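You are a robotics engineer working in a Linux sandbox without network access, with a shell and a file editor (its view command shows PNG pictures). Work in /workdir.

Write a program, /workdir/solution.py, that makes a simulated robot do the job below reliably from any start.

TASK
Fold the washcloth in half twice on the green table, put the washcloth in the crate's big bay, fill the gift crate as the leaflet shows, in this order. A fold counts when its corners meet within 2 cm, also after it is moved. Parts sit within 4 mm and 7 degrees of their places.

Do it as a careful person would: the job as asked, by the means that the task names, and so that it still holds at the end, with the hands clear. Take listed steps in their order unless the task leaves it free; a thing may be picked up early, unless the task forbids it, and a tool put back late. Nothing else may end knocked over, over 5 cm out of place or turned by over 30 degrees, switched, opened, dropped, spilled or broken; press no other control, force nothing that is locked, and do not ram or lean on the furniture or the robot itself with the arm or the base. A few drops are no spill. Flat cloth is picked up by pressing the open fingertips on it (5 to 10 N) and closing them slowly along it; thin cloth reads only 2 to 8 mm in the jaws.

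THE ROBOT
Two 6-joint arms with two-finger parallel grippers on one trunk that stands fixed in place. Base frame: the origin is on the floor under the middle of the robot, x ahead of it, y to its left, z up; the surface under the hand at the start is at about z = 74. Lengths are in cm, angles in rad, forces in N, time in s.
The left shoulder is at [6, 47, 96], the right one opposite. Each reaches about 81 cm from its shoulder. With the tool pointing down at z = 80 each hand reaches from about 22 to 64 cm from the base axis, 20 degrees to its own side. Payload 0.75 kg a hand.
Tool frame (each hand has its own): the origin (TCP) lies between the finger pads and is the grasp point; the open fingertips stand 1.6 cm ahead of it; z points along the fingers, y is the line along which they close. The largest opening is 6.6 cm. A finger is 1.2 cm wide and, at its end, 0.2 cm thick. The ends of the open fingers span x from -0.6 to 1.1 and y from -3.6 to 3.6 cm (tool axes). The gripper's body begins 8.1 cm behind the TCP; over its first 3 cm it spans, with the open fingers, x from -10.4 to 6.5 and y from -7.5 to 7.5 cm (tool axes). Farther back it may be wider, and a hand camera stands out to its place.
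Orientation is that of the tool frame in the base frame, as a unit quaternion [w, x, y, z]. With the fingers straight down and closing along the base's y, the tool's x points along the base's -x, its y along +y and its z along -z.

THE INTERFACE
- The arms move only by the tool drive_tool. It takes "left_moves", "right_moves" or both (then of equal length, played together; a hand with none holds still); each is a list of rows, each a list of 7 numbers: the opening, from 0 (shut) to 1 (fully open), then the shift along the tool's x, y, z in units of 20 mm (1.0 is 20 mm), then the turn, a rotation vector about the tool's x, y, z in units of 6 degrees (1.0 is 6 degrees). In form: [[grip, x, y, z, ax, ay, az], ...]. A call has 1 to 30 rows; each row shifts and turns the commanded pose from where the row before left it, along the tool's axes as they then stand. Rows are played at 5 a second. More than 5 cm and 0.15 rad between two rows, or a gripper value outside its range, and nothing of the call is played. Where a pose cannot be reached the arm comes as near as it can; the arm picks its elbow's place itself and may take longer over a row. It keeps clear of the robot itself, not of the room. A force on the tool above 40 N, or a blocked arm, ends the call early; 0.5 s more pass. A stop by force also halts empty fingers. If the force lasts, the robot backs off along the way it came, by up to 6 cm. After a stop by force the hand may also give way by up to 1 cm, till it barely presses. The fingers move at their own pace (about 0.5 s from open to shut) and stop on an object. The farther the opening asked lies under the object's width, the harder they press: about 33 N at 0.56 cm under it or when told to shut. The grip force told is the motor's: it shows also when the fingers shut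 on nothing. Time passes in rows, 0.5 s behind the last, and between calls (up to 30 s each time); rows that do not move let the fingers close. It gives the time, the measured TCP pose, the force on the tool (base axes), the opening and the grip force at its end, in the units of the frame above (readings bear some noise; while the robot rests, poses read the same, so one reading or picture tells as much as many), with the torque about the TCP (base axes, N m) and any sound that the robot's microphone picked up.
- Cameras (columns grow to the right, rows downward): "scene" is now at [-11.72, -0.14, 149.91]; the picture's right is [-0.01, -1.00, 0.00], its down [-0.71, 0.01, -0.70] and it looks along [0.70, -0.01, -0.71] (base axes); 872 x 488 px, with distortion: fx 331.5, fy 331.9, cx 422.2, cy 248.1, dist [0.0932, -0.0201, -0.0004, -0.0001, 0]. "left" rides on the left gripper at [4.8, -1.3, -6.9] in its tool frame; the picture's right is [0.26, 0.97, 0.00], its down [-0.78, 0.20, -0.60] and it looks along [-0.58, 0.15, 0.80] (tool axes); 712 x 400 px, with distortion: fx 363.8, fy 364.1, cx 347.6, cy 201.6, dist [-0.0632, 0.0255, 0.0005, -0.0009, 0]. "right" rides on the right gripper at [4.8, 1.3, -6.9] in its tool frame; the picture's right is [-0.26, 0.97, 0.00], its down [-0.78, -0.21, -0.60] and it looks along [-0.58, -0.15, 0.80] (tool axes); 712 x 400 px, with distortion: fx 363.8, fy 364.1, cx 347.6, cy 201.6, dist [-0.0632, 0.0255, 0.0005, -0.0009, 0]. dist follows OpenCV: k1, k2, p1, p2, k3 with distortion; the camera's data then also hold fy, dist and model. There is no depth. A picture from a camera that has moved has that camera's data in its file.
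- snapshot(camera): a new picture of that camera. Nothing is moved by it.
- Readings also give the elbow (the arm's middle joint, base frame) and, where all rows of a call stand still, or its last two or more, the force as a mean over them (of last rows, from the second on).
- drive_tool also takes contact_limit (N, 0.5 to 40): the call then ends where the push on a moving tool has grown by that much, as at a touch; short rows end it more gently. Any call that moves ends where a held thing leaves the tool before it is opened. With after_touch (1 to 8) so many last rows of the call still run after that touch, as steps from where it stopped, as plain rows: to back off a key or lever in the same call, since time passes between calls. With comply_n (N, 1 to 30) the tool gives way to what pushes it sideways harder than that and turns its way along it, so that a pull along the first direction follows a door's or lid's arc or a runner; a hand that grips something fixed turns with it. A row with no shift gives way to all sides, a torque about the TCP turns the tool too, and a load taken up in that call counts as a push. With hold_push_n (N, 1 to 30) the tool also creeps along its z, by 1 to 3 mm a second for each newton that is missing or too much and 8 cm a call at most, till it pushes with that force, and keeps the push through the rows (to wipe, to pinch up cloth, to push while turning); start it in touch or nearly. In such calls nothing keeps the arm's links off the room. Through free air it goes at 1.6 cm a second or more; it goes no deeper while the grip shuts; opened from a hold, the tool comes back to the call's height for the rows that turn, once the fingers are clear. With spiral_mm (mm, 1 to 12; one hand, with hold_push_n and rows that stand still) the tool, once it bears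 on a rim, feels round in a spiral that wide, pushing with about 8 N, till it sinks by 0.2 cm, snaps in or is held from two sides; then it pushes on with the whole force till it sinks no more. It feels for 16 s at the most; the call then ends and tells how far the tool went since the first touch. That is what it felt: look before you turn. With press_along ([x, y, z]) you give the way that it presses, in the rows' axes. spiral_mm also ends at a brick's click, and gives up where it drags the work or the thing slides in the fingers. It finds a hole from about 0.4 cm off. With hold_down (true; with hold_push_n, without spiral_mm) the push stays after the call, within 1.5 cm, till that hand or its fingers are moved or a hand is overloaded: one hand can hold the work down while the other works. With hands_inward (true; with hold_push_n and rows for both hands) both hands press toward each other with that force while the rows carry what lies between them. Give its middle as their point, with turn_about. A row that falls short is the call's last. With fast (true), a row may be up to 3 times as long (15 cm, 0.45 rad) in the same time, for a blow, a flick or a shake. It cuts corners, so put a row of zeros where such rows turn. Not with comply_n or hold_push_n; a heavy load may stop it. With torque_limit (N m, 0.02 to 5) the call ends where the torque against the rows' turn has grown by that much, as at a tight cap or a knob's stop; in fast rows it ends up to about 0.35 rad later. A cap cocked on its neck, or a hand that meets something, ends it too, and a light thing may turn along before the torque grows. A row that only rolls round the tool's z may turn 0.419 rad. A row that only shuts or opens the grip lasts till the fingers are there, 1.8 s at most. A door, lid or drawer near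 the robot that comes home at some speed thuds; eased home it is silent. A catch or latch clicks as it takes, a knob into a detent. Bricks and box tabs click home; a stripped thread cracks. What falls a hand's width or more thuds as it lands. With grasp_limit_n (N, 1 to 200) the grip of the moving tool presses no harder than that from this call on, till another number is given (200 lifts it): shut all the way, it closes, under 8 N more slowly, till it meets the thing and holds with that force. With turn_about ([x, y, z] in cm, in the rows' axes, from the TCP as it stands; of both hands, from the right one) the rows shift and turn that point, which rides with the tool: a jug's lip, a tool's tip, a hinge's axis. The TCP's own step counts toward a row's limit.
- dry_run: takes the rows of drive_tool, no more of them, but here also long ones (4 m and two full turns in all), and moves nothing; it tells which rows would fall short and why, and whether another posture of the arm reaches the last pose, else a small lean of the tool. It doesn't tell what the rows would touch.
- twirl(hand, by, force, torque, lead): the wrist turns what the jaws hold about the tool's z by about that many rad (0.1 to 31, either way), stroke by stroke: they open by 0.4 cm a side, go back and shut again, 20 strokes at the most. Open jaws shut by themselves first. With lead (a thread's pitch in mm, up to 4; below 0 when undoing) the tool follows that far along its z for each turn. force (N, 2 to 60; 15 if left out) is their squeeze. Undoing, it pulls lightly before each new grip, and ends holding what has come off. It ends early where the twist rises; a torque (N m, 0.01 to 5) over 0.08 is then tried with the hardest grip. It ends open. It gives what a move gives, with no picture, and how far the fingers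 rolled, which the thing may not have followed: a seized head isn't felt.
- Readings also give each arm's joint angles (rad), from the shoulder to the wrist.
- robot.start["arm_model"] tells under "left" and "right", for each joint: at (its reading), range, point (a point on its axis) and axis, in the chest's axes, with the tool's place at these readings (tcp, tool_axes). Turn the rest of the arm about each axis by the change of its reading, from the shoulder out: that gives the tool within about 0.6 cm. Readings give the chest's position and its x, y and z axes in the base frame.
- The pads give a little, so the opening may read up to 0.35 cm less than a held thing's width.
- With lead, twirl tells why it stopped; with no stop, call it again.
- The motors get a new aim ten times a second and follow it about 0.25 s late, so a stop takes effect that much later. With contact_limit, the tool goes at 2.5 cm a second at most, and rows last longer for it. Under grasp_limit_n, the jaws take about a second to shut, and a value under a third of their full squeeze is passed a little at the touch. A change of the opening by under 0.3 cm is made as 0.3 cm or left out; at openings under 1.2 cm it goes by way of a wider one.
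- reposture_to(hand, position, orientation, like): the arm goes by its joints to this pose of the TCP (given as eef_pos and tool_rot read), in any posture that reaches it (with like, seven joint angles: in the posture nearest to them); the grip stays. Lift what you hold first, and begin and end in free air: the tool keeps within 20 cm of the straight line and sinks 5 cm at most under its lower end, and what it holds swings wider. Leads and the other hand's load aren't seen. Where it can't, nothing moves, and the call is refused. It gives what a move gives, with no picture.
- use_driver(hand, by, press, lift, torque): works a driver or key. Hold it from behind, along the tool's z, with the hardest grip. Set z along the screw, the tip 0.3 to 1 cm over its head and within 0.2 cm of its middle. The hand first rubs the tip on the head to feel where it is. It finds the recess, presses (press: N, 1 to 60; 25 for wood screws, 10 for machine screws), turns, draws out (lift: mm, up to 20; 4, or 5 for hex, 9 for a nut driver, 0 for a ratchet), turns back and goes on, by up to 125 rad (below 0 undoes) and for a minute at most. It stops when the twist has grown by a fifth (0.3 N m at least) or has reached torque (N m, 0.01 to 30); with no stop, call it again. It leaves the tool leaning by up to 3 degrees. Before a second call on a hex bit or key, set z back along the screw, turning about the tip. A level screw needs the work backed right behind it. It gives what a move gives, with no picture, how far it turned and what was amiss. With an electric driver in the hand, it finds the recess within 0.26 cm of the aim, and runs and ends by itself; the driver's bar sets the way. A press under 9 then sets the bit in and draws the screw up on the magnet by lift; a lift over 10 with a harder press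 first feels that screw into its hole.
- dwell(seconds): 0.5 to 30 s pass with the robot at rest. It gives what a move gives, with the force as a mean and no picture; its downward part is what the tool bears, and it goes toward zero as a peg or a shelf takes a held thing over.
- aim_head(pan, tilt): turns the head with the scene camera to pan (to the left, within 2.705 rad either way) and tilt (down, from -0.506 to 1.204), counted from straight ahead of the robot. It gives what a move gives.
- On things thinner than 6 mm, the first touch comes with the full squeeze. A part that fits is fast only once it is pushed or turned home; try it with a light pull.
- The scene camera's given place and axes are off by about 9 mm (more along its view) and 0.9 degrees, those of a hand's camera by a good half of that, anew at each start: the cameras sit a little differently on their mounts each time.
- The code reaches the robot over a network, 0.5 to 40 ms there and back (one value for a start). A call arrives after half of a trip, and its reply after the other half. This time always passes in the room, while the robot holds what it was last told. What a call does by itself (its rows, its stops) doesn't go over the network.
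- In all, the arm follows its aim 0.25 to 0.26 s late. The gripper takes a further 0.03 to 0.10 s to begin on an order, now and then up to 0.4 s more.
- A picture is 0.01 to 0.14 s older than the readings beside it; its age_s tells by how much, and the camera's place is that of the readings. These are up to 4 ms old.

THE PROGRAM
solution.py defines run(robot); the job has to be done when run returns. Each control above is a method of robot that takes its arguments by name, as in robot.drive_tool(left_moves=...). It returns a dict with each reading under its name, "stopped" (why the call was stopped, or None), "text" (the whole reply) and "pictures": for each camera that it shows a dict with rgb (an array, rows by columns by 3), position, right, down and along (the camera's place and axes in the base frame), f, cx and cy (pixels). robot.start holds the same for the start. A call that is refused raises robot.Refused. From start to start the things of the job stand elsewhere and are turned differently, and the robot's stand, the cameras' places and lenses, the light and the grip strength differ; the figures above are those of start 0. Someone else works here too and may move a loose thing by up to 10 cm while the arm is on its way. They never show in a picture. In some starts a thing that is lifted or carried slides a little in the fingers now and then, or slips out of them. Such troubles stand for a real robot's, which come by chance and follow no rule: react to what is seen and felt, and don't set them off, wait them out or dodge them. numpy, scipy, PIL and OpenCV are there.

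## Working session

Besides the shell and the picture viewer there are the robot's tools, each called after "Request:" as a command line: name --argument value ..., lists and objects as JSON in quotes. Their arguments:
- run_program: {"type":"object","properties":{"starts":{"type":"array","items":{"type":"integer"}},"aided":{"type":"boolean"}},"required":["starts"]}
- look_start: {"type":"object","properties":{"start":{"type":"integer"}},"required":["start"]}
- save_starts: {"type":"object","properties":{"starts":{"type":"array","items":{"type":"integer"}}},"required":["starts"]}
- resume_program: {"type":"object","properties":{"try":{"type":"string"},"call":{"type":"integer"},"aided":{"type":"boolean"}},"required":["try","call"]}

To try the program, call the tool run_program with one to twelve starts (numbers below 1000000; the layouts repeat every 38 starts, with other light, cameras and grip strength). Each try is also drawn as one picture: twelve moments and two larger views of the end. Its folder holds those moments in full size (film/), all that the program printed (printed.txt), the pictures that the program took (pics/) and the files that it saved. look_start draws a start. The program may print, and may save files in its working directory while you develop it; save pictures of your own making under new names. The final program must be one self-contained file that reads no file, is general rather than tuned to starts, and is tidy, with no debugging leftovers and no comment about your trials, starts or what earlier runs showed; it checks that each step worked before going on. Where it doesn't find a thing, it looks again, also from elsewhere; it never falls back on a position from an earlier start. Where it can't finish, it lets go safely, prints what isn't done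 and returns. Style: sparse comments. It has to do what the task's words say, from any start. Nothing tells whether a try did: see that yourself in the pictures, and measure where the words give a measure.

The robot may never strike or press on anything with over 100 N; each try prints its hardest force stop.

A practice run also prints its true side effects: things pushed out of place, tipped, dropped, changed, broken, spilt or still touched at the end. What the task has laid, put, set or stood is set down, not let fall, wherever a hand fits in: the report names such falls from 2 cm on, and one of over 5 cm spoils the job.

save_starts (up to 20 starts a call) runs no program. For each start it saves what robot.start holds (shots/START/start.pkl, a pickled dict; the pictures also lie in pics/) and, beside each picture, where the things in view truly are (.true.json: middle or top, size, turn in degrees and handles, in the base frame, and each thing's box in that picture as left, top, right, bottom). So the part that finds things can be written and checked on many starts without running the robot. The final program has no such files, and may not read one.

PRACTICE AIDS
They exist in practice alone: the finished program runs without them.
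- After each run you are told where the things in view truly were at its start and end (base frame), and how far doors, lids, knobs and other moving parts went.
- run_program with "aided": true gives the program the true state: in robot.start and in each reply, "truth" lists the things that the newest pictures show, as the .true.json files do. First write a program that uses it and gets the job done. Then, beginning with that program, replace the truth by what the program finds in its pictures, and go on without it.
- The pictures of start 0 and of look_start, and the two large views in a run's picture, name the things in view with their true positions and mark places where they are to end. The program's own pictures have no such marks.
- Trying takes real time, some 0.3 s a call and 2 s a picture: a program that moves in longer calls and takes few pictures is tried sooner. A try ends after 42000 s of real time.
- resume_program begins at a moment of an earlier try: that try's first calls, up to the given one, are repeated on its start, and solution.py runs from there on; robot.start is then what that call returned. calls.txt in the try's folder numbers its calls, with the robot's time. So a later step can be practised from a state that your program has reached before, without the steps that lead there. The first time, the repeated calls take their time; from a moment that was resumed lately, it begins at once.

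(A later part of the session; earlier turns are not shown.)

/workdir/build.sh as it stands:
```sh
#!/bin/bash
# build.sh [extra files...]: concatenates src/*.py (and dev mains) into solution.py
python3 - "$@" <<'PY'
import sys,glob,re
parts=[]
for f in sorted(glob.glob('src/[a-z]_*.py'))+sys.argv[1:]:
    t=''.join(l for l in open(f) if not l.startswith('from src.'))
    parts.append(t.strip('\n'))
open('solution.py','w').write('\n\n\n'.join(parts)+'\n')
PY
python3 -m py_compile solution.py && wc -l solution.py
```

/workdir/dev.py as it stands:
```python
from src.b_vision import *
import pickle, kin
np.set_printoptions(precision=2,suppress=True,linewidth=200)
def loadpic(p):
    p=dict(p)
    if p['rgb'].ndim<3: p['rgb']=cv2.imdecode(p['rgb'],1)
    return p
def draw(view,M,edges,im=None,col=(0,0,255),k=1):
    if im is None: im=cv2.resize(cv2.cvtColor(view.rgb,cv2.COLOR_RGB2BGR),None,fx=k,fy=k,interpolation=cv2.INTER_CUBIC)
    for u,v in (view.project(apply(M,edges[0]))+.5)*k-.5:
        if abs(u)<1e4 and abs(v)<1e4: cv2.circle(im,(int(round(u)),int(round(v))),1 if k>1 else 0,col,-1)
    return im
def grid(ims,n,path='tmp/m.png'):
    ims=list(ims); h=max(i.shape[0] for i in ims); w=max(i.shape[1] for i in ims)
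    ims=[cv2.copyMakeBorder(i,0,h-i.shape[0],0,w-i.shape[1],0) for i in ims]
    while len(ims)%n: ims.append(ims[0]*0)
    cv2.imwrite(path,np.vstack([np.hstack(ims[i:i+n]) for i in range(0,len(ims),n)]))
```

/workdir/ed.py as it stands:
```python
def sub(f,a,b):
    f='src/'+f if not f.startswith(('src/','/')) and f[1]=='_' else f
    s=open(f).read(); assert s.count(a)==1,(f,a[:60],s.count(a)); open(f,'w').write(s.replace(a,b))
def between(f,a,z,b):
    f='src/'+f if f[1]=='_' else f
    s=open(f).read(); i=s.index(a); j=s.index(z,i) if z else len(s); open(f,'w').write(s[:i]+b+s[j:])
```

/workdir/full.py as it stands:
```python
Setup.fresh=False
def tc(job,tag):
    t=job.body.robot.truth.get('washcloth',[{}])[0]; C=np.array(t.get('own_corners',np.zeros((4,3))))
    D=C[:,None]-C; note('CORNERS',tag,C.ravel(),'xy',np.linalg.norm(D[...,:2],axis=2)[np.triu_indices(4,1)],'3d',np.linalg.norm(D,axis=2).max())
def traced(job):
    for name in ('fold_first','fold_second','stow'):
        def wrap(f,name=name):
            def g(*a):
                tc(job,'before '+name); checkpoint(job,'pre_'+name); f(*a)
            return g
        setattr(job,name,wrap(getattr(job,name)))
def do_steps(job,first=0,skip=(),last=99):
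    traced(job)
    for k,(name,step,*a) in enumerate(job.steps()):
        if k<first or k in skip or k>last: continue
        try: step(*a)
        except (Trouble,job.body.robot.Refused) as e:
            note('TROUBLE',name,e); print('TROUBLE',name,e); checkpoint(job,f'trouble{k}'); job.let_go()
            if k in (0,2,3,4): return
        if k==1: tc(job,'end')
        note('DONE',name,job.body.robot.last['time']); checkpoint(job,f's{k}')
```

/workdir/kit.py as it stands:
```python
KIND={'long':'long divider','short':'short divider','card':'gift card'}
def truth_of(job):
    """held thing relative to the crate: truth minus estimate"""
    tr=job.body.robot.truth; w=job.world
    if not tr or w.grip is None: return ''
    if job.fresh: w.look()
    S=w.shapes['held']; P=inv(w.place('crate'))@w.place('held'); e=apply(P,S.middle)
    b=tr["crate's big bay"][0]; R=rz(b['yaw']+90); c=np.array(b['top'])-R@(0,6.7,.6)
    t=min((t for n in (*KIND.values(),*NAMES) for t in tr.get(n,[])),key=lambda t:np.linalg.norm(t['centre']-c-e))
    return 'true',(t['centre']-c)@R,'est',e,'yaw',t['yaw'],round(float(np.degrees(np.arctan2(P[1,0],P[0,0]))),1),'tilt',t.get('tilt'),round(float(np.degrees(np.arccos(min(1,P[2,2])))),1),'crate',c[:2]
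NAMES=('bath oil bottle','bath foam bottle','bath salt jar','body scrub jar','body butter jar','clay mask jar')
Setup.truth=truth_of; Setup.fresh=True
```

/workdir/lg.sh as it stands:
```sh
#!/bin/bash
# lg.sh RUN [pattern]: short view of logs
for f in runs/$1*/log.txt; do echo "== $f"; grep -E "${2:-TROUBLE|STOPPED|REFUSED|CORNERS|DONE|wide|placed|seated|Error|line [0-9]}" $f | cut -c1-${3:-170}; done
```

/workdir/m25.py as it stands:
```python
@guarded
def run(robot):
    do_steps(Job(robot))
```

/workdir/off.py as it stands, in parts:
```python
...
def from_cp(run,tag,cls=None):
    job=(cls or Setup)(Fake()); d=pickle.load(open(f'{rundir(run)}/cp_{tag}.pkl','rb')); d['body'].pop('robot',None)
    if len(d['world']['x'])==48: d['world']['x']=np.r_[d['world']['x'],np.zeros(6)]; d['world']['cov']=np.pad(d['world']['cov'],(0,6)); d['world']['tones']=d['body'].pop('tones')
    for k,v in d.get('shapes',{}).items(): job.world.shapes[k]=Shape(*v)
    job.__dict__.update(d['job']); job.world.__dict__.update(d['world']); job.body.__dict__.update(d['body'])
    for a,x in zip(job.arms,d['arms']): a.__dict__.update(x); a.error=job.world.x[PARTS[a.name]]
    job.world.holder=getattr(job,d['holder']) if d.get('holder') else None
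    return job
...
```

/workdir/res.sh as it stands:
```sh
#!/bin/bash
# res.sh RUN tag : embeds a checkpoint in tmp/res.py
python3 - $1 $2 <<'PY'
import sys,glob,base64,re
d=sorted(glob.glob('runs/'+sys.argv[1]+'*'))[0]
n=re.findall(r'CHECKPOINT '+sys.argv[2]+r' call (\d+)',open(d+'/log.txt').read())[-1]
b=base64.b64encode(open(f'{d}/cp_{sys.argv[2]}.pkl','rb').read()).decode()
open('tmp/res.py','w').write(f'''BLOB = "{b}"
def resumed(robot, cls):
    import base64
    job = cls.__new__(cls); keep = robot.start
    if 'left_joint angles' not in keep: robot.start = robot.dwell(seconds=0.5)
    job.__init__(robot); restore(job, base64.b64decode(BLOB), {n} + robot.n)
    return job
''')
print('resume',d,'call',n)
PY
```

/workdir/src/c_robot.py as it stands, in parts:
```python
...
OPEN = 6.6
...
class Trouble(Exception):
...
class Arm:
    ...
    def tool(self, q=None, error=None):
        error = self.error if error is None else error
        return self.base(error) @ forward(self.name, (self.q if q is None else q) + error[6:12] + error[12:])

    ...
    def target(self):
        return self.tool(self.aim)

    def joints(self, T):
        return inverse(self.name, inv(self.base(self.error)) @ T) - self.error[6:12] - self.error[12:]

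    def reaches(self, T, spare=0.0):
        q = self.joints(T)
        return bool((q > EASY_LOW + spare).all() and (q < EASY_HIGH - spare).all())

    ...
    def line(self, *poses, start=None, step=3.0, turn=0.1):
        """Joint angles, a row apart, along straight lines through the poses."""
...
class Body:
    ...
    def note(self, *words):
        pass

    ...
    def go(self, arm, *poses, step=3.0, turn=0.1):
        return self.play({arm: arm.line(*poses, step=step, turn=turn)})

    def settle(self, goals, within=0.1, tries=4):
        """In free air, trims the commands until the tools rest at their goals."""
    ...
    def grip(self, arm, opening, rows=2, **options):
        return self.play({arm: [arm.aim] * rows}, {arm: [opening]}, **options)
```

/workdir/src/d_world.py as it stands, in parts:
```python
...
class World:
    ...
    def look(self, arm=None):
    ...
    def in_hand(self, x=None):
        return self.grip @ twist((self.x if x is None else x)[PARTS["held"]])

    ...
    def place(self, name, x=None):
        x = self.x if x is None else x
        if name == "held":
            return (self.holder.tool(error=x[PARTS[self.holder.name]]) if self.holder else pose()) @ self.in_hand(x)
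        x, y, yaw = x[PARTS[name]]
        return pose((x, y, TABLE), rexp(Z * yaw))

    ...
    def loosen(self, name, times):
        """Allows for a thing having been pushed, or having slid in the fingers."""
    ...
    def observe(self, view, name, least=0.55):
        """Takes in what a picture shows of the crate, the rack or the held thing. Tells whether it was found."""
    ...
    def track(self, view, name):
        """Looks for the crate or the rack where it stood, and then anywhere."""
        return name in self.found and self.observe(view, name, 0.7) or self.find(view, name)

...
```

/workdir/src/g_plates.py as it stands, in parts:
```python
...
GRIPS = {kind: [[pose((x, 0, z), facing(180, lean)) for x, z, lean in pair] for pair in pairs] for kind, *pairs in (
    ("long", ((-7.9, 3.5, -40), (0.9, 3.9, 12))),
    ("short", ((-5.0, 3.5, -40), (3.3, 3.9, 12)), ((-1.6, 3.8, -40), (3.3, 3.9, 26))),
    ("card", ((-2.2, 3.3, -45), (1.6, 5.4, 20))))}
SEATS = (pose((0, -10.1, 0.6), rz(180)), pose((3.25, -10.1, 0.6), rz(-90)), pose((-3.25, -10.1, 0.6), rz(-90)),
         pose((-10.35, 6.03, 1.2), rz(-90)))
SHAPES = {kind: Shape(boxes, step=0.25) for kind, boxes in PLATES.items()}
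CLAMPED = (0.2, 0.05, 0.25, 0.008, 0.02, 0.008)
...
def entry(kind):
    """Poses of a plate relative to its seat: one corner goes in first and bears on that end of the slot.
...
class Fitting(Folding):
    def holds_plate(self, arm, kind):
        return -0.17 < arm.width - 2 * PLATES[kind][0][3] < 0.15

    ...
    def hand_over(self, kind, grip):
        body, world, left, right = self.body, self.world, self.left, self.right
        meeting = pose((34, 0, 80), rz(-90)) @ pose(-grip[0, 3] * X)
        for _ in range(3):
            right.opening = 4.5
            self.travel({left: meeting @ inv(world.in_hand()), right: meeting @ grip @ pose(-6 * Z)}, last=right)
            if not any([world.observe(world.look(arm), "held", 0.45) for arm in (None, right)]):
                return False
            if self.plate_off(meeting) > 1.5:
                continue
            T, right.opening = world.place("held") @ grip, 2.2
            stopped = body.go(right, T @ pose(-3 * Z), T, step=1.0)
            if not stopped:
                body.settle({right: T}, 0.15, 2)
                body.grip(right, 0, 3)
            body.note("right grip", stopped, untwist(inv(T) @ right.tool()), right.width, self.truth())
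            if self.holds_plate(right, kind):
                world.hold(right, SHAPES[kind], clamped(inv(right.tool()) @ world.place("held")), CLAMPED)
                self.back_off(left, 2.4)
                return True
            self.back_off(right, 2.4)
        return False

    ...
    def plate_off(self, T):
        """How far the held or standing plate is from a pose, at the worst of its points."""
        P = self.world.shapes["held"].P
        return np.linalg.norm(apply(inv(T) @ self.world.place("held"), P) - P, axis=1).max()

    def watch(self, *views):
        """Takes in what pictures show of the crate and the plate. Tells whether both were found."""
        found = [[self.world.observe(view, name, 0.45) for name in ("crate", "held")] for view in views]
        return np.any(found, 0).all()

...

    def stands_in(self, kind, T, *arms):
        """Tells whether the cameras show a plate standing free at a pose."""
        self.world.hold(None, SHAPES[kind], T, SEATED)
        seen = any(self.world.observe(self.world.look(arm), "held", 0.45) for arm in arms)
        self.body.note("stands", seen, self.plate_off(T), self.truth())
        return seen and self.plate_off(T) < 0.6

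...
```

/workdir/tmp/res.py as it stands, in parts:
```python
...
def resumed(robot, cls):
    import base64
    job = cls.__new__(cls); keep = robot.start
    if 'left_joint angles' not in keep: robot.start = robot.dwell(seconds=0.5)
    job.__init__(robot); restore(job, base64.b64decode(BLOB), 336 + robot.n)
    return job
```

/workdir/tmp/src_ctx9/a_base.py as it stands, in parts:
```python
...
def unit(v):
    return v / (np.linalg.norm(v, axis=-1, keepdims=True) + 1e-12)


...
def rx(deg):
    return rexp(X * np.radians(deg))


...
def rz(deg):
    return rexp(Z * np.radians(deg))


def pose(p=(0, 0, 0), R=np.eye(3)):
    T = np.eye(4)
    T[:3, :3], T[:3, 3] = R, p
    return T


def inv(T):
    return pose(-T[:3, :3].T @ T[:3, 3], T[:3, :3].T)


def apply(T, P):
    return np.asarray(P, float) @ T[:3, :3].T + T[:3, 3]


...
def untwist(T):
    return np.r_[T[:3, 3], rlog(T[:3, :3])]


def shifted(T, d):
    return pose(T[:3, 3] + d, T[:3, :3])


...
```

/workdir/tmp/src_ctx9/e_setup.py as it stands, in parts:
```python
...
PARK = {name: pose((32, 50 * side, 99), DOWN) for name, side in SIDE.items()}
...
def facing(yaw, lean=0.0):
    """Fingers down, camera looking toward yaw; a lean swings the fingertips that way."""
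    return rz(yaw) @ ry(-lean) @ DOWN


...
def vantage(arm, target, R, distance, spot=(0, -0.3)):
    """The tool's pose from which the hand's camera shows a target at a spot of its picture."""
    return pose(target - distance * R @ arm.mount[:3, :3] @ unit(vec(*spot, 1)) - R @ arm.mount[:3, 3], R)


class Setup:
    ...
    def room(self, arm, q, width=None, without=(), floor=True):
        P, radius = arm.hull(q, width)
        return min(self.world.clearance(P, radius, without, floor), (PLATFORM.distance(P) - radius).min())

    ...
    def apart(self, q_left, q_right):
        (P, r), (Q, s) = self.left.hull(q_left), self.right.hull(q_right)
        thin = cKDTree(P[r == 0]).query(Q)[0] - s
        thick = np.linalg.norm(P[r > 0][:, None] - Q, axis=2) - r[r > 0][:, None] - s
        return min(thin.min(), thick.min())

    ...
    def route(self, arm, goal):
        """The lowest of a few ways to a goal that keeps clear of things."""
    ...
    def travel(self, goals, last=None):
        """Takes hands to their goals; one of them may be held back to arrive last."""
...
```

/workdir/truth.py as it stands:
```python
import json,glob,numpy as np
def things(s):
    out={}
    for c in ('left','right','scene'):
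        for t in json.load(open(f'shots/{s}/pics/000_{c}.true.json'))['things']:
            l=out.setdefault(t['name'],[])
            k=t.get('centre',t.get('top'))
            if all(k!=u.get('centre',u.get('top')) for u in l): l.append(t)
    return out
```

```bash
cd /workdir && ./lg.sh 051 "^(354|393|402|413|424) " 150; ls runs/051_start55/pics | grep png | tail -32 | tr '\n' ' '; cat pics.py
```

```text
== runs/051_start55/log.txt
354 observe crate None 0.96 0.42 [-0.04 -0.05  0.01 -0.    0.   -0.  ]
354 wide 1 0.46 1.69 (0.53 0.43)
354 observe held None 0.46 1.69 [-0.35  0.1   0.15  0.    0.01 -0.  ]
354 observe crate right 1.00 2.37 [ 0.13  0.11  0.12  0.   -0.   -0.  ]
354 wide 1 0.59 3.02 (0.56 0.26)
354 observe held right 0.59 3.02 [ 0.17 -0.02 -0.23 -0.   -0.   -0.  ]
354 TEST 0 0 0 0 0 (true [-10.9   6.3   9.7] est [-10.86   6.31   9.75] yaw -90.00 -90.40 tilt 9 11.50 crate [ 38.3 -30.1])
393 observe crate None 0.95 1.34 [-0.07 -0.03 -0.02 -0.    0.    0.  ]
393 wide 1 0.55 0.01 (0.54 0.02)
393 observe held None 0.55 0.01 [ 0.01 -0.01 -0.01 -0.   -0.   -0.  ]
393 observe crate right 1.00 0.59 [-0.06  0.02 -0.02  0.    0.   -0.  ]
393 observe held right 0.78 0.14 [-0.   -0.01 -0.01  0.   -0.   -0.  ]
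393 TEST 0 0 0 2.50 0 (true [-10.9   5.9  10.3] est [-10.89   5.98  10.15] yaw -91.00 -90.90 tilt 10 10.00 crate [ 38.1 -30.1])
402 observe crate None 0.95 0.63 [ 0.01  0.08 -0.    0.   -0.   -0.  ]
402 wide 1 0.58 1.69 (0.55 0.61)
402 observe held None 0.58 1.69 [ 0.16 -0.13 -0.16 -0.   -0.02  0.  ]
402 observe crate right 0.94 0.38 [-0.08 -0.01 -0.04  0.    0.   -0.  ]
402 wide 1 0.53 3.03 (0.54 0.30)
402 observe held right 0.53 3.03 [ 0.17 -0.01 -0.1   0.   -0.01  0.  ]
402 TEST 0 0 0 -2.50 0 (true [-11.    5.6  10. ] est [-11.05   5.87   9.92] yaw -91.00 -90.80 tilt 20 16.50 crate [ 38.1 -30. ])
413 wide 0.30 0.94 7.25 (0.96 0.29)
413 observe crate None 0.96 0.29 [-0.15 -0.07 -0.   -0.    0.    0.01]
413 wide 1 0.64 4.13 (0.67 0.72)
413 observe held None 0.64 4.13 [-0.28 -0.06 -0.08 -0.   -0.02 -0.  ]
413 observe crate right 1.00 1.62 [-0.1   0.05 -0.01  0.    0.   -0.01]
413 wide 1 0.61 0.10 (0.93 2.32)
413 observe held right 0.93 2.32 [-1.14 -0.02  0.31 -0.    0.06  0.  ]
413 TEST 0 0 0 0 1.20 (true [-10.61   6.29  10.3 ] est [-10.57   7.43  10.14] yaw -90.00 -90.50 tilt 12 9.40 crate [ 38.02 -30.2 ])
424 observe crate None 0.98 0.17 [ 0.03 -0.01  0.01 -0.   -0.    0.  ]
424 wide 1 0.42 2.27 (0.47 1.05)
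424 wide 3 0.42 2.27 (0.77 1.91)
424 observe held None 0.77 1.91 [ 2.15 -0.02 -0.46 -0.    0.05 -0.  ]
424 observe crate right 1.00 0.19 [-0.01  0.03  0.    0.    0.   -0.  ]
424 wide 1 0.34 0.50 (0.41 1.16)
424 wide 3 0.34 0.50 (0.68 2.60)
424 observe held right 0.34 0.50 [-0.03  0.03  0.01  0.01 -0.    0.01]
424 TEST 0 0 0 0 -1.20 (true [-11.04   4.69  10.7 ] est [-11.03   3.87  10.43] yaw -93.00 -92.30 tilt 30 9.10 crate [ 38.02 -30.2 ])
378_right.png 380_left.png 387_scene.png 388_right.png 395_scene.png 396_right.png 404_scene.png 405_right.png 412_scene.png 413_right.png 423_scene.png 424_right.png 434_scene.png 435_right.png 443_scene.png 444_right.png 454_scene.png 455_right.png 465_scene.png 466_right.png 475_scene.png 476_right.png 487_scene.png 488_right.png 490_scene.png 491_right.png 493_scene.png 494_right.png 502_scene.png 503_right.png 506_scene.png 507_right.png import sys,glob,cv2
from dev import grid
# pics.py run cols scale names...
run=sorted(glob.glob('runs/'+sys.argv[1]+'*'))[0]; n=int(sys.argv[2]); k=float(sys.argv[3])
fs=[]
for a in sys.argv[4:] or ['']:
    crop=None
    if ':' in a: a,c=a.split(':'); crop=list(map(int,c.split(',')))
    for f in sorted(glob.glob(f'{run}/{a}.png' if '/' in a else f'{run}/pics/*{a}*.png')): fs.append((f,crop))
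ims=[]
for f,c in fs:
    im=cv2.imread(f)
    if c: im=im[c[1]:c[3],c[0]:c[2]]
    im=cv2.resize(im,None,fx=k,fy=k,interpolation=cv2.INTER_AREA if k<1 else cv2.INTER_CUBIC)
    cv2.putText(im,f.split('/')[-1][:-4],(3,14),0,.45,(0,0,255),1); ims.append(im)
grid(ims,n); print(len(ims))
```

```bash
cd /workdir && python3 pics.py 051 2 0.9 388_right 396_right 444_right 455_right && cp tmp/m.png tmp/m1.png && python3 pics.py 051 4 3 387_scene:400,230,520,330 395_scene:500,300,620,400 443_scene:500,300,620,400 454_scene:500,300,620,400
```

```text
4
4
```

View /workdir/tmp/m1.png

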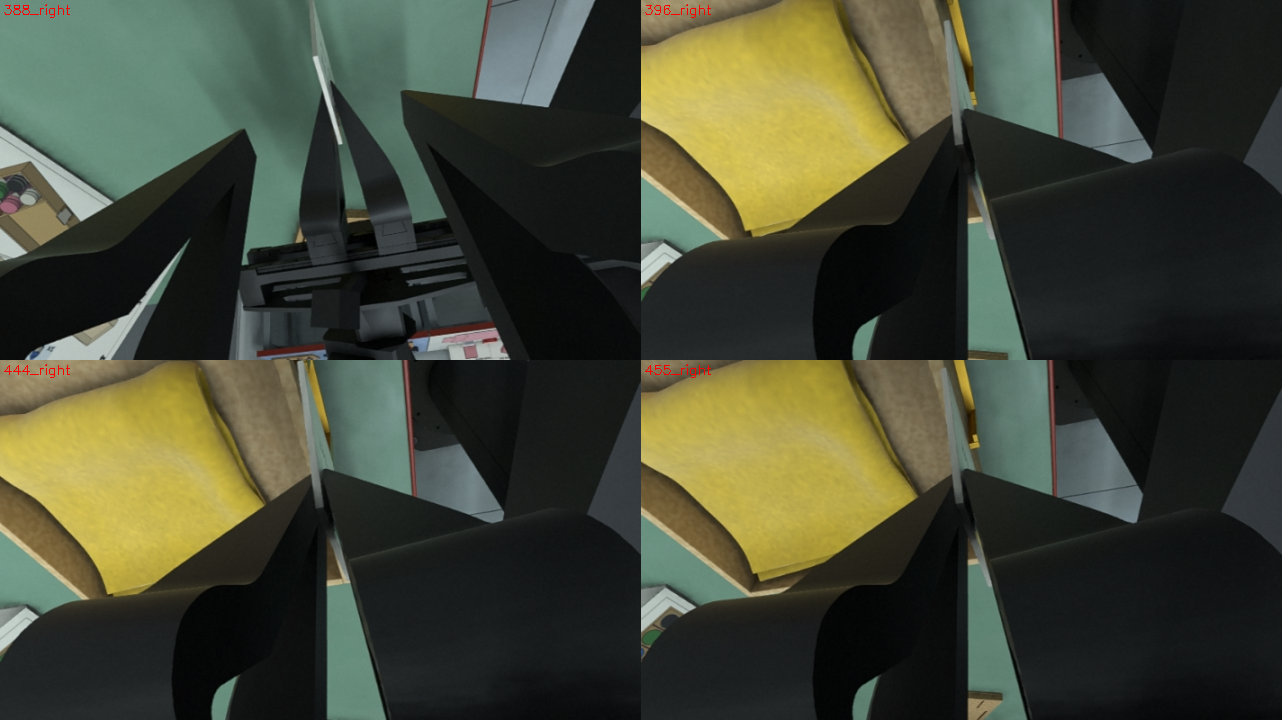

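View /workdir/tmp/m.png

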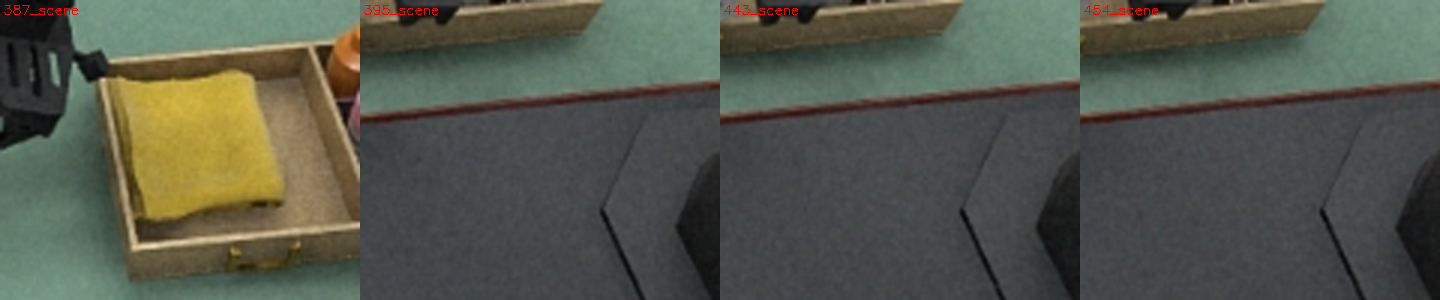

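```bash
cd /workdir && python3 pics.py 051 4 3 387_scene:320,230,440,330 395_scene:430,230,550,330 443_scene:430,230,550,330 454_scene:430,230,550,330 404_scene:430,230,550,330 465_scene:430,230,550,330 475_scene:430,230,550,330 490_scene:430,230,550,330
```

```text
8
```

View /workdir/tmp/m.png

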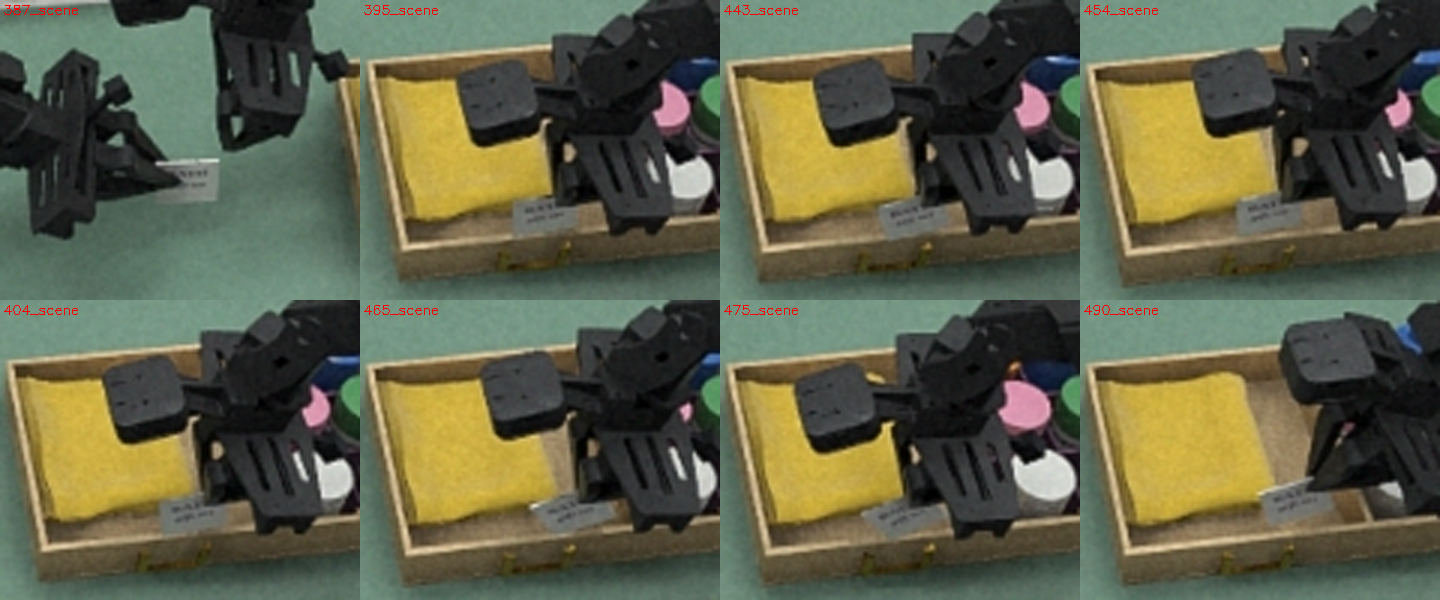

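```bash
cd /workdir && head -2 runs/051_start55/times.txt; tail -1 runs/051_start55/times.txt; awk '{s+=$4} END {print s}' runs/051_start55/times.txt
cat > t41.py <<'E'
from off import *
job=from_cp('051','card',Job); w=job.world; L,R=job.arms; L0,R0=L.aim,R.aim
for yaw in (-35,-45,-55):
  for lean,d,spot in ((10,20,-.3),(20,20,-.1),(25,18,0),(25,20,0),(30,20,0.1),(20,22,-.2)):
    T=pose((37,3,78),rz(yaw-90)); gr=T@inv(w.in_hand()); gl=vantage(L,apply(T,2.8*Z),facing(yaw+8,lean),d,(0,spot))
    L.opening=OPEN; pl,pr=job.route(L,gl),job.route(R,gr)
    n=max(len(pl),len(pr)); ap=[job.apart(pl[min(i,len(pl)-1)],pr[min(i,len(pr)-1)]) for i in range(n)]
    cam=gl@L.mount; dv=unit(apply(T,2.8*Z)-cam[:3,3])
    print(yaw,lean,d,spot,L.reaches(gl),R.reaches(gr),gl[:3,3],'view',dv,'room %.1f'%job.room(L,L.joints(gl)),'apart',np.round(ap,1))
E
python3 t41.py
```

```text
337 drive_tool 476.8 10.9 5573
338 snapshot 0.0 1.3 5575
470 drive_tool 646.9 4.7 6783
1206.2
-35 10 20 -0.3 True True [33.65  3.7  92.33] view [ 0.47 -0.14 -0.87] room 3.0 apart [ 2.   0.3  0.2  0.2  0.1  0.   0.1 -0.2 -0.2 -0.4 -0.9 -1.2 -1.8 -2.4 -2.8 -3.  -3.4 -3.4]
-35 20 20 -0.1 True True [29.19  4.95 88.91] view [ 0.73 -0.22 -0.64] room 3.0 apart [ 2.2  1.1  0.9  0.4  0.8  0.1  0.2  0.1  0.1  0.2  0.1  0.2  0.1  0.1  0.2  0.2  0.2 -0.3]
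-35 25 18 0 True True [29.18  4.82 85.54] view [ 0.84 -0.25 -0.49] room 3.0 apart [ 2.2  1.4  1.5  0.4  1.3  0.5  0.2  0.3  0.1  0.3  0.2  0.1  0.1  0.2  0.1  0.2 -0.8]
-35 25 20 0 True True [27.51  5.33 86.52] view [ 0.84 -0.25 -0.49] room 3.0 apart [2.2 1.6 1.3 0.7 0.9 0.3 0.3 0.3 0.3 0.3 0.1 0.3 0.2 0.2 0.1 0.3 0.2]
-35 30 20 0.1 True True [26.32  5.48 83.83] view [ 0.91 -0.27 -0.32] room 3.0 apart [2.2 1.8 2.2 1.2 2.2 1.4 0.4 0.4 0.6 0.6 0.2 0.3 0.4 0.7 1.  1.2 1.9 2. ]
-35 20 22 -0.2 True True [29.18  5.21 91.76] view [ 0.67 -0.21 -0.71] room 3.0 apart [2.1 1.1 0.5 0.5 0.6 0.1 0.2 0.2 0.2 0.1 0.2 0.2 0.2 0.1 0.2 0.2 0.2 0.1]
-45 10 20 -0.3 True True [33.82  4.27 92.33] view [ 0.44 -0.22 -0.87] room 3.0 apart [ 2.1  0.3  0.3  0.1  0.1  0.  -0.1 -0.6 -0.6 -0.8 -1.  -1.5 -1.7 -2.3 -2.8 -3.  -3.2 -3.5 -3.4]
-45 20 20 -0.1 True True [29.65  6.28 88.91] view [ 0.68 -0.35 -0.64] room 3.0 apart [ 2.3  1.2  1.1  0.2  0.8  0.3  0.2  0.1  0.2  0.1  0.3  0.2  0.2  0.1  0.3  0.3  0.3 -0.3]
-45 25 18 0 True True [29.61  6.16 85.54] view [ 0.78 -0.39 -0.49] room 3.0 apart [ 2.4  1.4  1.9  0.2  1.4  0.5  0.2  0.3  0.2  0.4  0.2  0.1  0.1  0.2  0.2  0.2  0.1 -0.8]
-45 25 20 0 True True [28.06  6.94 86.52] view [ 0.78 -0.39 -0.49] room 3.0 apart [2.4 1.6 1.7 0.4 1.8 0.2 0.1 0.2 0.1 0.2 0.2 0.3 0.3 0.4 0.3 0.3 0.1 0.2]
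-45 30 20 0.1 True True [26.91  7.3  83.83] view [ 0.85 -0.42 -0.32] room 3.0 apart [2.5 1.8 2.7 1.4 2.6 1.5 0.6 0.7 0.4 0.3 0.6 0.4 0.5 0.4 0.7 0.9 1.1 1.9 2. ]
-45 20 22 -0.2 True True [29.68  6.54 91.76] view [ 0.62 -0.33 -0.71] room 3.0 apart [2.3 1.1 0.8 0.2 0.8 0.2 0.3 0.1 0.1 0.1 0.1 0.1 0.3 0.1 0.2 0.2 0.1 0.1 0.1]
-55 10 20 -0.3 True True [34.09  4.8  92.33] view [ 0.39 -0.29 -0.87] room 3.0 apart [ 2.2  0.5  0.5  0.2  0.2  0.2  0.1 -0.9 -1.3 -1.2 -1.4 -1.6 -2.  -2.1 -2.6 -3.  -3.1 -3.4 -3.6 -3.4]
-55 20 20 -0.1 True True [30.33  7.51 88.91] view [ 0.61 -0.46 -0.64] room 3.0 apart [ 2.5  1.2  1.5  0.5  0.4  1.   0.2  0.1  0.1  0.2  0.1  0.2  0.2  0.1  0.2  0.2  0.2  0.3 -0.3]
-55 25 18 0 True True [30.27  7.39 85.54] view [ 0.7  -0.52 -0.49] room 3.0 apart [ 2.6  1.5  2.3  1.1  0.6  1.7  0.2  0.2  0.3  0.2  0.1  0.1  0.1  0.3  0.3  0.2  0.2  0.1 -0.8]
-55 25 20 0 True True [28.88  8.43 86.52] view [ 0.7  -0.52 -0.49] room 3.0 apart [2.7 1.6 2.3 1.  1.1 1.8 0.2 0.1 0.2 0.3 0.1 0.2 0.1 0.3 0.2 0.1 0.1 0.2 0.2]
-55 30 20 0.1 False True [27.81  8.98 83.83] view [ 0.76 -0.56 -0.32] room 3.0 apart [2.8 1.8 3.2 2.  1.8 3.  1.6 0.4 0.4 0.5 0.4 0.3 0.2 0.4 0.4 0.7 0.8 1.2 1.8 2. ]
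-55 20 22 -0.2 True True [30.41  7.76 91.76] view [ 0.55 -0.43 -0.71] room 3.0 apart [2.5 1.2 1.3 0.5 0.5 1.  0.2 0.1 0.2 0.2 0.1 0.1 0.2 0.2 0.2 0.1 0.2 0.1 0.3 0.1]
```

```bash
cd /workdir && cat > t41.py <<'E'
from off import *
job=from_cp('051','card',Job); w=job.world; L,R=job.arms; L0,R0=L.aim,R.aim
(gl0,gr0),=GRIPS['card']; meeting=pose((34,0,80),rz(-90))@pose(-gr0[0,3]*X)
for roll in (40,50,-40):
  for back,dx in ((7,0),(9,0),(8,1.5)):
    T=meeting@pose((dx,0,2.8),rx(roll))@pose(-2.8*Z); gr=T@inv(w.in_hand()); gl=meeting@gl0@pose(-back*Z)
    L.opening=4.5; pl,pr=job.route(L,gl),job.route(R,gr)
    n=max(len(pl),len(pr)); ap=[job.apart(pl[min(i,len(pl)-1)],pr[min(i,len(pr)-1)]) for i in range(n)]
    cam=gl@L.mount; dv=apply(inv(T),cam[:3,3])-2.8*Z; C=apply(inv(cam)@T,[(x,0,z) for x in (-2.5,2.5) for z in (0,5.6)])
    print(roll,back,dx,L.reaches(gl),R.reaches(gr),R.joints(gr),'cam',dv,'uv',(C[:,:2]/C[:,2:]*364+(348,201)).round().ravel(),'room %.1f'%job.room(R,R.joints(gr)),'apart',np.round(ap,1)[[0,n//2,-1]])
E
python3 t41.py
```

```text
40 7 0 True True [ 1.21  0.51  1.79 -1.16  0.49  0.48] cam [-8.35  9.69 10.18] uv [286. 119. 389. 102. 308.  22. 411. -20.] room 3.0 apart [3.7 3.5 4.1]
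40 9 0 True True [ 1.21  0.51  1.79 -1.16  0.49  0.48] cam [-9.76 10.6  11.26] uv [292. 103. 384.  83. 312.  14. 404. -25.] room 3.0 apart [5.  4.6 5.6]
40 8 1.5 True True [ 1.2   0.48  1.86 -1.22  0.47  0.54] cam [-10.56  10.15  10.72] uv [295.  82. 393.  56. 316.  -8. 413. -55.] room 3.0 apart [4.5 5.  6.2]
50 7 0 True True [ 1.27  0.55  1.83 -1.5   0.62  0.79] cam [-8.35 11.31  8.34] uv [279. 114. 395. 108. 302.  15. 416. -11.] room 2.4 apart [3.7 3.5 4.3]
50 9 0 True True [ 1.27  0.55  1.83 -1.5   0.62  0.79] cam [-9.76 12.4   9.25] uv [285.  98. 390.  89. 306.   8. 409. -17.] room 2.4 apart [5.  4.2 6.3]
50 8 1.5 True True [ 1.26  0.52  1.9  -1.55  0.61  0.84] cam [-10.56  11.85   8.8 ] uv [289.  77. 398.  63. 310. -15. 418. -45.] room 2.4 apart [4.5 4.6 6.4]
-40 7 0 True True [ 0.75  1.    0.84  0.77  1.54 -0.82] cam [-8.35 -8.34 11.31] uv [362. 138. 289.  75. 380.  43. 318. -50.] room 3.0 apart [3.2 3.7 4.1]
-40 9 0 True True [ 0.75  1.    0.84  0.77  1.54 -0.82] cam [-9.76 -9.25 12.4 ] uv [361. 120. 295.  59. 377.  34. 321. -52.] room 3.0 apart [4.5 4.  5.6]
-40 8 1.5 True True [ 0.73  0.95  0.94  0.77  1.52 -0.87] cam [-10.56  -8.8   11.85] uv [367. 101. 301.  29. 383.  12. 327. -84.] room 3.0 apart [4.2 4.6 6.2]
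```

```bash
cd /workdir && sed -i 's/for roll in (40,50,-40):/for roll in (40,45):/; s/for back,dx in ((7,0),(9,0),(8,1.5)):/for back,dx in ((17,-.25),(18,-.25),(19,-.22),(20,-.2)):/; s/pose((dx,0,2.8),rx(roll))/pose((0,0,2.8),rx(roll))/; s/gl=meeting@gl0@pose(-back\*Z)/gl=vantage(L,apply(T,2.8*Z),(meeting@gl0)[:3,:3],back,(0,dx))/' t41.py && python3 t41.py
```

```text
40 17 -0.25 True True [ 1.21  0.51  1.79 -1.16  0.49  0.48] cam [-6.73 11.28 10.79] uv [295. 164. 391. 160. 315.  72. 411.  45.] room 3.0 apart [2.1 1.8 4. ]
40 18 -0.25 True True [ 1.21  0.51  1.79 -1.16  0.49  0.48] cam [-7.13 11.95 11.42] uv [298. 162. 388. 157. 317.  74. 407.  49.] room 3.0 apart [2.3 2.1 4.6]
40 19 -0.22 True True [ 1.21  0.51  1.79 -1.16  0.49  0.48] cam [-7.04 12.83 12.12] uv [301. 169. 385. 166. 319.  85. 403.  65.] room 3.0 apart [2.9 1.7 4.7]
40 20 -0.2 True True [ 1.21  0.51  1.79 -1.16  0.49  0.48] cam [-7.06 13.66 12.8 ] uv [303. 173. 383. 172. 320.  94. 400.  76.] room 3.0 apart [2.7 1.3 5.1]
45 17 -0.25 True True [ 1.24  0.53  1.82 -1.35  0.54  0.65] cam [-6.73 12.18  9.76] uv [292. 163. 394. 162. 312.  69. 413.  49.] room 3.0 apart [2.1 1.8 4.2]
45 18 -0.25 True True [ 1.24  0.53  1.82 -1.35  0.54  0.65] cam [-7.13 12.9  10.34] uv [295. 160. 391. 159. 314.  71. 409.  52.] room 3.0 apart [2.3 1.8 4.9]
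45 19 -0.22 True True [ 1.24  0.53  1.82 -1.35  0.54  0.65] cam [-7.04 13.84 10.95] uv [298. 168. 388. 168. 316.  83. 405.  68.] room 3.0 apart [2.9 1.4 5.2]
45 20 -0.2 True True [ 1.24  0.53  1.82 -1.35  0.54  0.65] cam [-7.06 14.72 11.56] uv [300. 172. 386. 173. 317.  92. 402.  79.] room 3.0 apart [2.7 1.  5.7]
```

```bash
cd /workdir && python3 - <<'E'
from ed import *
between('g_plates.py','    def watch(self','    def stands_in','''    def watch(self, names, *views):
        """Takes in what pictures show of things. Tells whether all were found."""
        return np.any([[self.world.observe(view, name, 0.45) for name in names] for view in views], 0).all()

    def gauge_card(self):
        """The hand that holds the card sees only its edge, so the other one looks at its face."""
        world, ((grip_left, grip_right),) = self.world, GRIPS["card"]
        middle = MEETING @ pose((-1.6, 0, 2.8))
        self.left.opening = OPEN
        self.travel({self.left: vantage(self.left, middle[:3, 3], (MEETING @ grip_left)[:3, :3], 18),
                     self.right: middle @ pose(R=rx(40)) @ pose(-2.8 * Z) @ grip_right}, last=self.left)
        world.loosen("held", 0.7)
        world.observe(world.look(self.left), "held")
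        self.body.note("gauged", self.truth())

    def enter(self, kind, way):
        """Tells whether the hand got to the end of the way."""
        body, arm = self.body, self.right
        body.go(arm, way[0], step=0.5)
        body.settle({arm: way[0]}, 0.1)
        entered = -2 if kind == "card" else -1
        stopped = body.go(arm, *way[1:entered], step=0.35, turn=0.03)
        if not stopped and kind != "card":
            body.settle({arm: way[-2]}, 0.15, 2)
        body.note("entry", stopped, untwist(inv(way[entered - 1]) @ arm.tool()), arm.force)
        stopped = stopped or body.play({arm: arm.line(*way[entered:], step=0.4)}, contact_limit=18)
        body.note("entered", stopped, untwist(inv(way[-1]) @ arm.tool()), arm.force, self.truth())
        return np.linalg.norm((way[-1] - arm.tool())[:3, 3]) < 0.65

    def insert(self, kind, seat):
        """Lowers the held plate into its slot. Tells whether it is in."""
        body, world, arm = self.body, self.world, self.right
        names = ("crate",) if kind == "card" else ("crate", "held")

        def poses():
            return [world.place("crate") @ seat @ T @ inv(world.in_hand()) for T in entry(kind)]

        for attempt in range(5):
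            if kind == "card":
                self.gauge_card()
            above = shifted(poses()[0], 1.0 * Z)
            self.travel({arm: above, self.left: PARK["left"]})
            view = world.look()
            if not self.holds_plate(arm, kind):
                return False
            if not self.watch(names, view, world.look(arm)):
                world.track(view, "crate")
                continue
            body.note("hover", self.truth())
            way = poses()
            if np.linalg.norm((way[0] - above)[:3, 3]) > 2.5:
                continue
            home = self.enter(kind, way)
            if kind != "card":
                found = self.watch(names, world.look(), world.look(arm))
                home = self.plate_off(world.place("crate") @ seat) < 0.9 and (found or home or attempt > 1)
                body.note("seat", found, self.plate_off(world.place("crate") @ seat))
            if home:
                return True
            body.go(arm, shifted(arm.target(), (above[2, 3] - arm.target()[2, 3]) * Z), step=0.7)
        raise Trouble(f"the {kind} plate does not go in")

''')
sub('g_plates.py','meeting = pose((34, 0, 80), rz(-90)) @ pose(-grip[0, 3] * X)','meeting = MEETING @ pose(-grip[0, 3] * X)')
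sub('g_plates.py','SHAPES = {','MEETING = pose((34, 0, 80), rz(-90))\nSHAPES = {')
E
cat > t41.py <<'E'
from off import *
job=from_cp('051','card',Job); w=job.world; L,R=job.arms
def play(paths,**k):
    pl,pr=paths.get(L,[L.aim]),paths.get(R,[R.aim]); n=max(len(pl),len(pr))
    print(n,np.round([job.apart(pl[min(i,len(pl)-1)],pr[min(i,len(pr)-1)]) for i in range(n)],1))
    L.aim=L.q=pl[-1]; R.aim=R.q=pr[-1]
job.body.play=play; w.observe=w.look=lambda *a: None; job.truth=lambda: 0
for i in range(2):
    job.gauge_card()
    job.travel({R:shifted(w.place('crate')@SEATS[3]@entry('card')[0]@inv(w.in_hand()),Z),L:PARK['left']})
E
python3 t41.py
```

```text
12 [3.6 3.6 3.6 3.4 3.3 3.4 3.8 4.2 4.2 4.2 4.2 4. ]
16 [ 5.9  7.8 13.4 17.6 21.6 25.7 29.7 33.9 38.3 42.7 47.  49.3 51.3 53.4 55.6 57.7]
16 [55.4 51.3 47.  42.7 38.  33.4 29.1 25.2 21.9 18.1 16.7 14.2 11.5  8.7  6.2  4. ]
16 [ 5.9  7.8 13.4 17.6 21.6 25.7 29.7 33.9 38.3 42.7 47.  49.3 51.3 53.4 55.6 57.7]
```

```bash
cd /workdir && cat > m31.py <<'E'
@guarded
def run(robot):
    job=resumed(robot,Job); enter=job.enter; n=[0]
    def bad(kind,way):
        n[0]+=1
        return enter(kind,[shifted(T,-1.0*Y) for T in way] if n[0]==1 else way)
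    job.enter=bad
    do_steps(job,first=11)
E
./res.sh 050_start55 s10 && ./build.sh spy.py tmp/res.py kit.py full.py m31.py
```

```text
resume runs/050_start55 call 336
2098 solution.py
```

Request:
resume_program --try "runs/050_start55" --call 336 --aided true

```text
start 55: the program ran to its end; ended at 540 s after 42 calls; force stops 0; side effects: none; picture: runs/052_start55/film.png
truly, at the start (base frame, cm): washcloth middle [40.4, 4.0, 74.4], its own corners [[25.5, 18.6, 74.3], [25.5, -10.8, 74.3], [54.8, -10.5, 74.4], [55.3, 18.5, 74.3]], 99% lying open; green table top [65.5, -3.0, 74.0], turned -90.0 degrees; crate's big bay top [38.3, -23.3, 74.6], turned -90.0 degrees; long divider middle [46.2, 37.1, 76.5], turned -115.0 degrees; short divider middle [43.5, 41.9, 76.5], turned -115.0 degrees; short divider middle [39.4, 43.8, 76.5], turned -115.0 degrees; gift card middle [37.1, 33.4, 77.2], turned -115.0 degrees; bath oil bottle middle [71.6, -49.0, 78.9], turned 128.0 degrees; bath foam bottle middle [59.5, -47.2, 78.9], turned 89.0 degrees; bath salt jar middle [69.2, -34.8, 77.7], turned -129.0 degrees; body scrub jar middle [54.9, -54.1, 77.7], turned -99.0 degrees; body butter jar middle [56.3, -23.1, 77.2], turned -170.0 degrees; clay mask jar middle [69.3, -21.5, 77.2], turned -15.0 degrees; gift crate middle [38.0, -30.0, 76.6], turned -90.0 degrees; divider rack middle [42.2, 39.0, 74.7], turned -115.0 degrees; gift leaflet middle [72.9, 10.2, 87.3], turned -90.0 degrees
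truly, at the end (base frame, cm): washcloth middle [40.4, -20.6, 76.0], its own corners [[46.8, -13.8, 76.4], [47.1, -14.7, 78.3], [47.0, -13.8, 78.4], [47.2, -13.8, 77.5]], 24% lying open; green table top [65.5, -3.0, 74.0], turned -90.0 degrees; crate's big bay top [38.4, -23.3, 74.6], turned -90.0 degrees; long divider middle [38.4, -40.1, 76.7], turned 180.0 degrees; short divider middle [41.6, -40.1, 76.7], turned -90.0 degrees; short divider middle [35.1, -40.1, 76.7], turned -90.0 degrees; gift card middle [28.1, -24.0, 78.0], turned -91.0 degrees; bath oil bottle middle [44.6, -36.8, 79.5], turned 84.0 degrees; bath foam bottle middle [44.9, -43.2, 79.5], turned 28.0 degrees; bath salt jar middle [38.5, -37.0, 78.3], turned 174.0 degrees; body scrub jar middle [38.2, -43.4, 78.3], turned -137.0 degrees; body butter jar middle [31.9, -36.7, 77.8], turned 123.0 degrees; clay mask jar middle [31.9, -43.4, 77.8], turned -82.0 degrees; divider rack middle [42.1, 39.0, 74.7], turned -115.0 degrees; gift crate middle [38.1, -30.0, 76.6], turned -90.0 degrees
```

```bash
cd /workdir; ./lg.sh 052 "." 230 | cut -c1-260
```

```text
== runs/052_start55/log.txt
338 observe rack left 0.87 3.40 [ 0.01 -0.06  0.11 -0.01 -0.    0.01]
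341 left grip 1.00 -2.20 [ 0.1   0.07  0.11 -0.    0.01 -0.01] 0.09
342 drawn 0.09 (true [-1.3 63.6  8.1] est [-1.31 63.49  8.07] yaw -115.00 -115.10 tilt 1 0.60 crate [ 38.3 -30.1])
344 observe held None 0.98 0.93 [-0.05 -0.07 -0.14 -0.    0.02 -0.  ]
345 observe held right 1.00 1.63 [ 0.12  0.1  -0.23 -0.    0.    0.  ]
349 right grip None [ 0.07 -0.    0.02 -0.    0.    0.  ] 0.09 (true [-4.1 30.6  8.4] est [-4.   30.49  8.41] yaw -90.00 -90.30 tilt 3 1.60 crate [ 38.3 -30.1])
352 observe held left 0.91 1.83 [-0.09  0.02 -0.07  0.01  0.03 -0.01]
352 gauged (true [-3.9 31.1  8.2] est [-3.81 30.95  8.14] yaw -90.00 -89.60 tilt 40 40.10 crate [ 38.3 -30.1])
355 observe crate None 0.95 0.42 [-0.04 -0.05  0.01 -0.    0.   -0.  ]
355 observe crate right 1.00 0.54 [ 0.05  0.07  0.06  0.   -0.   -0.  ]
355 hover (true [-10.8   6.4  10.2] est [-10.78   6.24  10.3 ] yaw -90.00 -90.30 tilt 15 12.20 crate [ 38.3 -30.1])
361 entry None [-1.14  0.21 -0.46  0.   -0.02 -0.01] [-5.2  1.7 20.3]
362 entered None [-2.21  0.04 -0.78  0.02 -0.04 -0.01] [-5.8 10.8 25. ] (true [-10.3   6.6   5.6] est [-10.32   6.99   5.94] yaw -90.00 -89.60 tilt 25 2.60 crate [ 38.3 -30.1])
365 wide 1 0.36 20.07 (0.94 13.38)
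365 wide 3 0.94 13.38 (0.97 2.38)
365 observe held left 0.97 2.38 [ 1.6   0.09 -0.11 -0.   -0.41  0.01]
365 gauged (true [-4.  30.7  8.7] est [-3.91 30.67  8.61] yaw -105.00 -104.80 tilt 45 44.60 crate [ 38.3 -30.1])
368 observe crate None 0.97 0.38 [-0.02 -0.06  0.01 -0.    0.   -0.  ]
368 observe crate right 1.00 1.48 [ 0.1  -0.16  0.02 -0.   -0.   -0.  ]
368 hover (true [-10.8   6.   10.3] est [-10.88   5.93  10.2 ] yaw -90.00 -90.20 tilt 13 12.40 crate [ 38.3 -30.1])
374 entry None [ 0.12  0.08 -0.15 -0.    0.    0.01] [-3.7 -4.   4.1]
375 entered None [-0.32 -0.11 -0.11  0.01 -0.01 -0.  ] [-3.1 -1.9  8.5] (true [-10.3   6.1   4.8] est [-10.19   6.22   4.76] yaw -90.00 -90.20 tilt 0 0.70 crate [ 38.4 -30. ])
377 observe held right 0.80 1.24 [ 0.    0.18  0.01 -0.    0.   -0.01]
377 stands True 0.04 (true [-10.3   6.    4. ] est [-10.3    6.03   4.01] yaw -91.00 -90.20 tilt 0 0.10 crate [ 38.4 -30. ])
377 DONE the gift card 536.00
377 CHECKPOINT s11 call 377
378 DONE clearing the hands 540.50
378 CHECKPOINT s12 call 378
```

```bash
cd /workdir; ./build.sh spy.py kit.py full.py m25.py
```

```text
2084 solution.py
```

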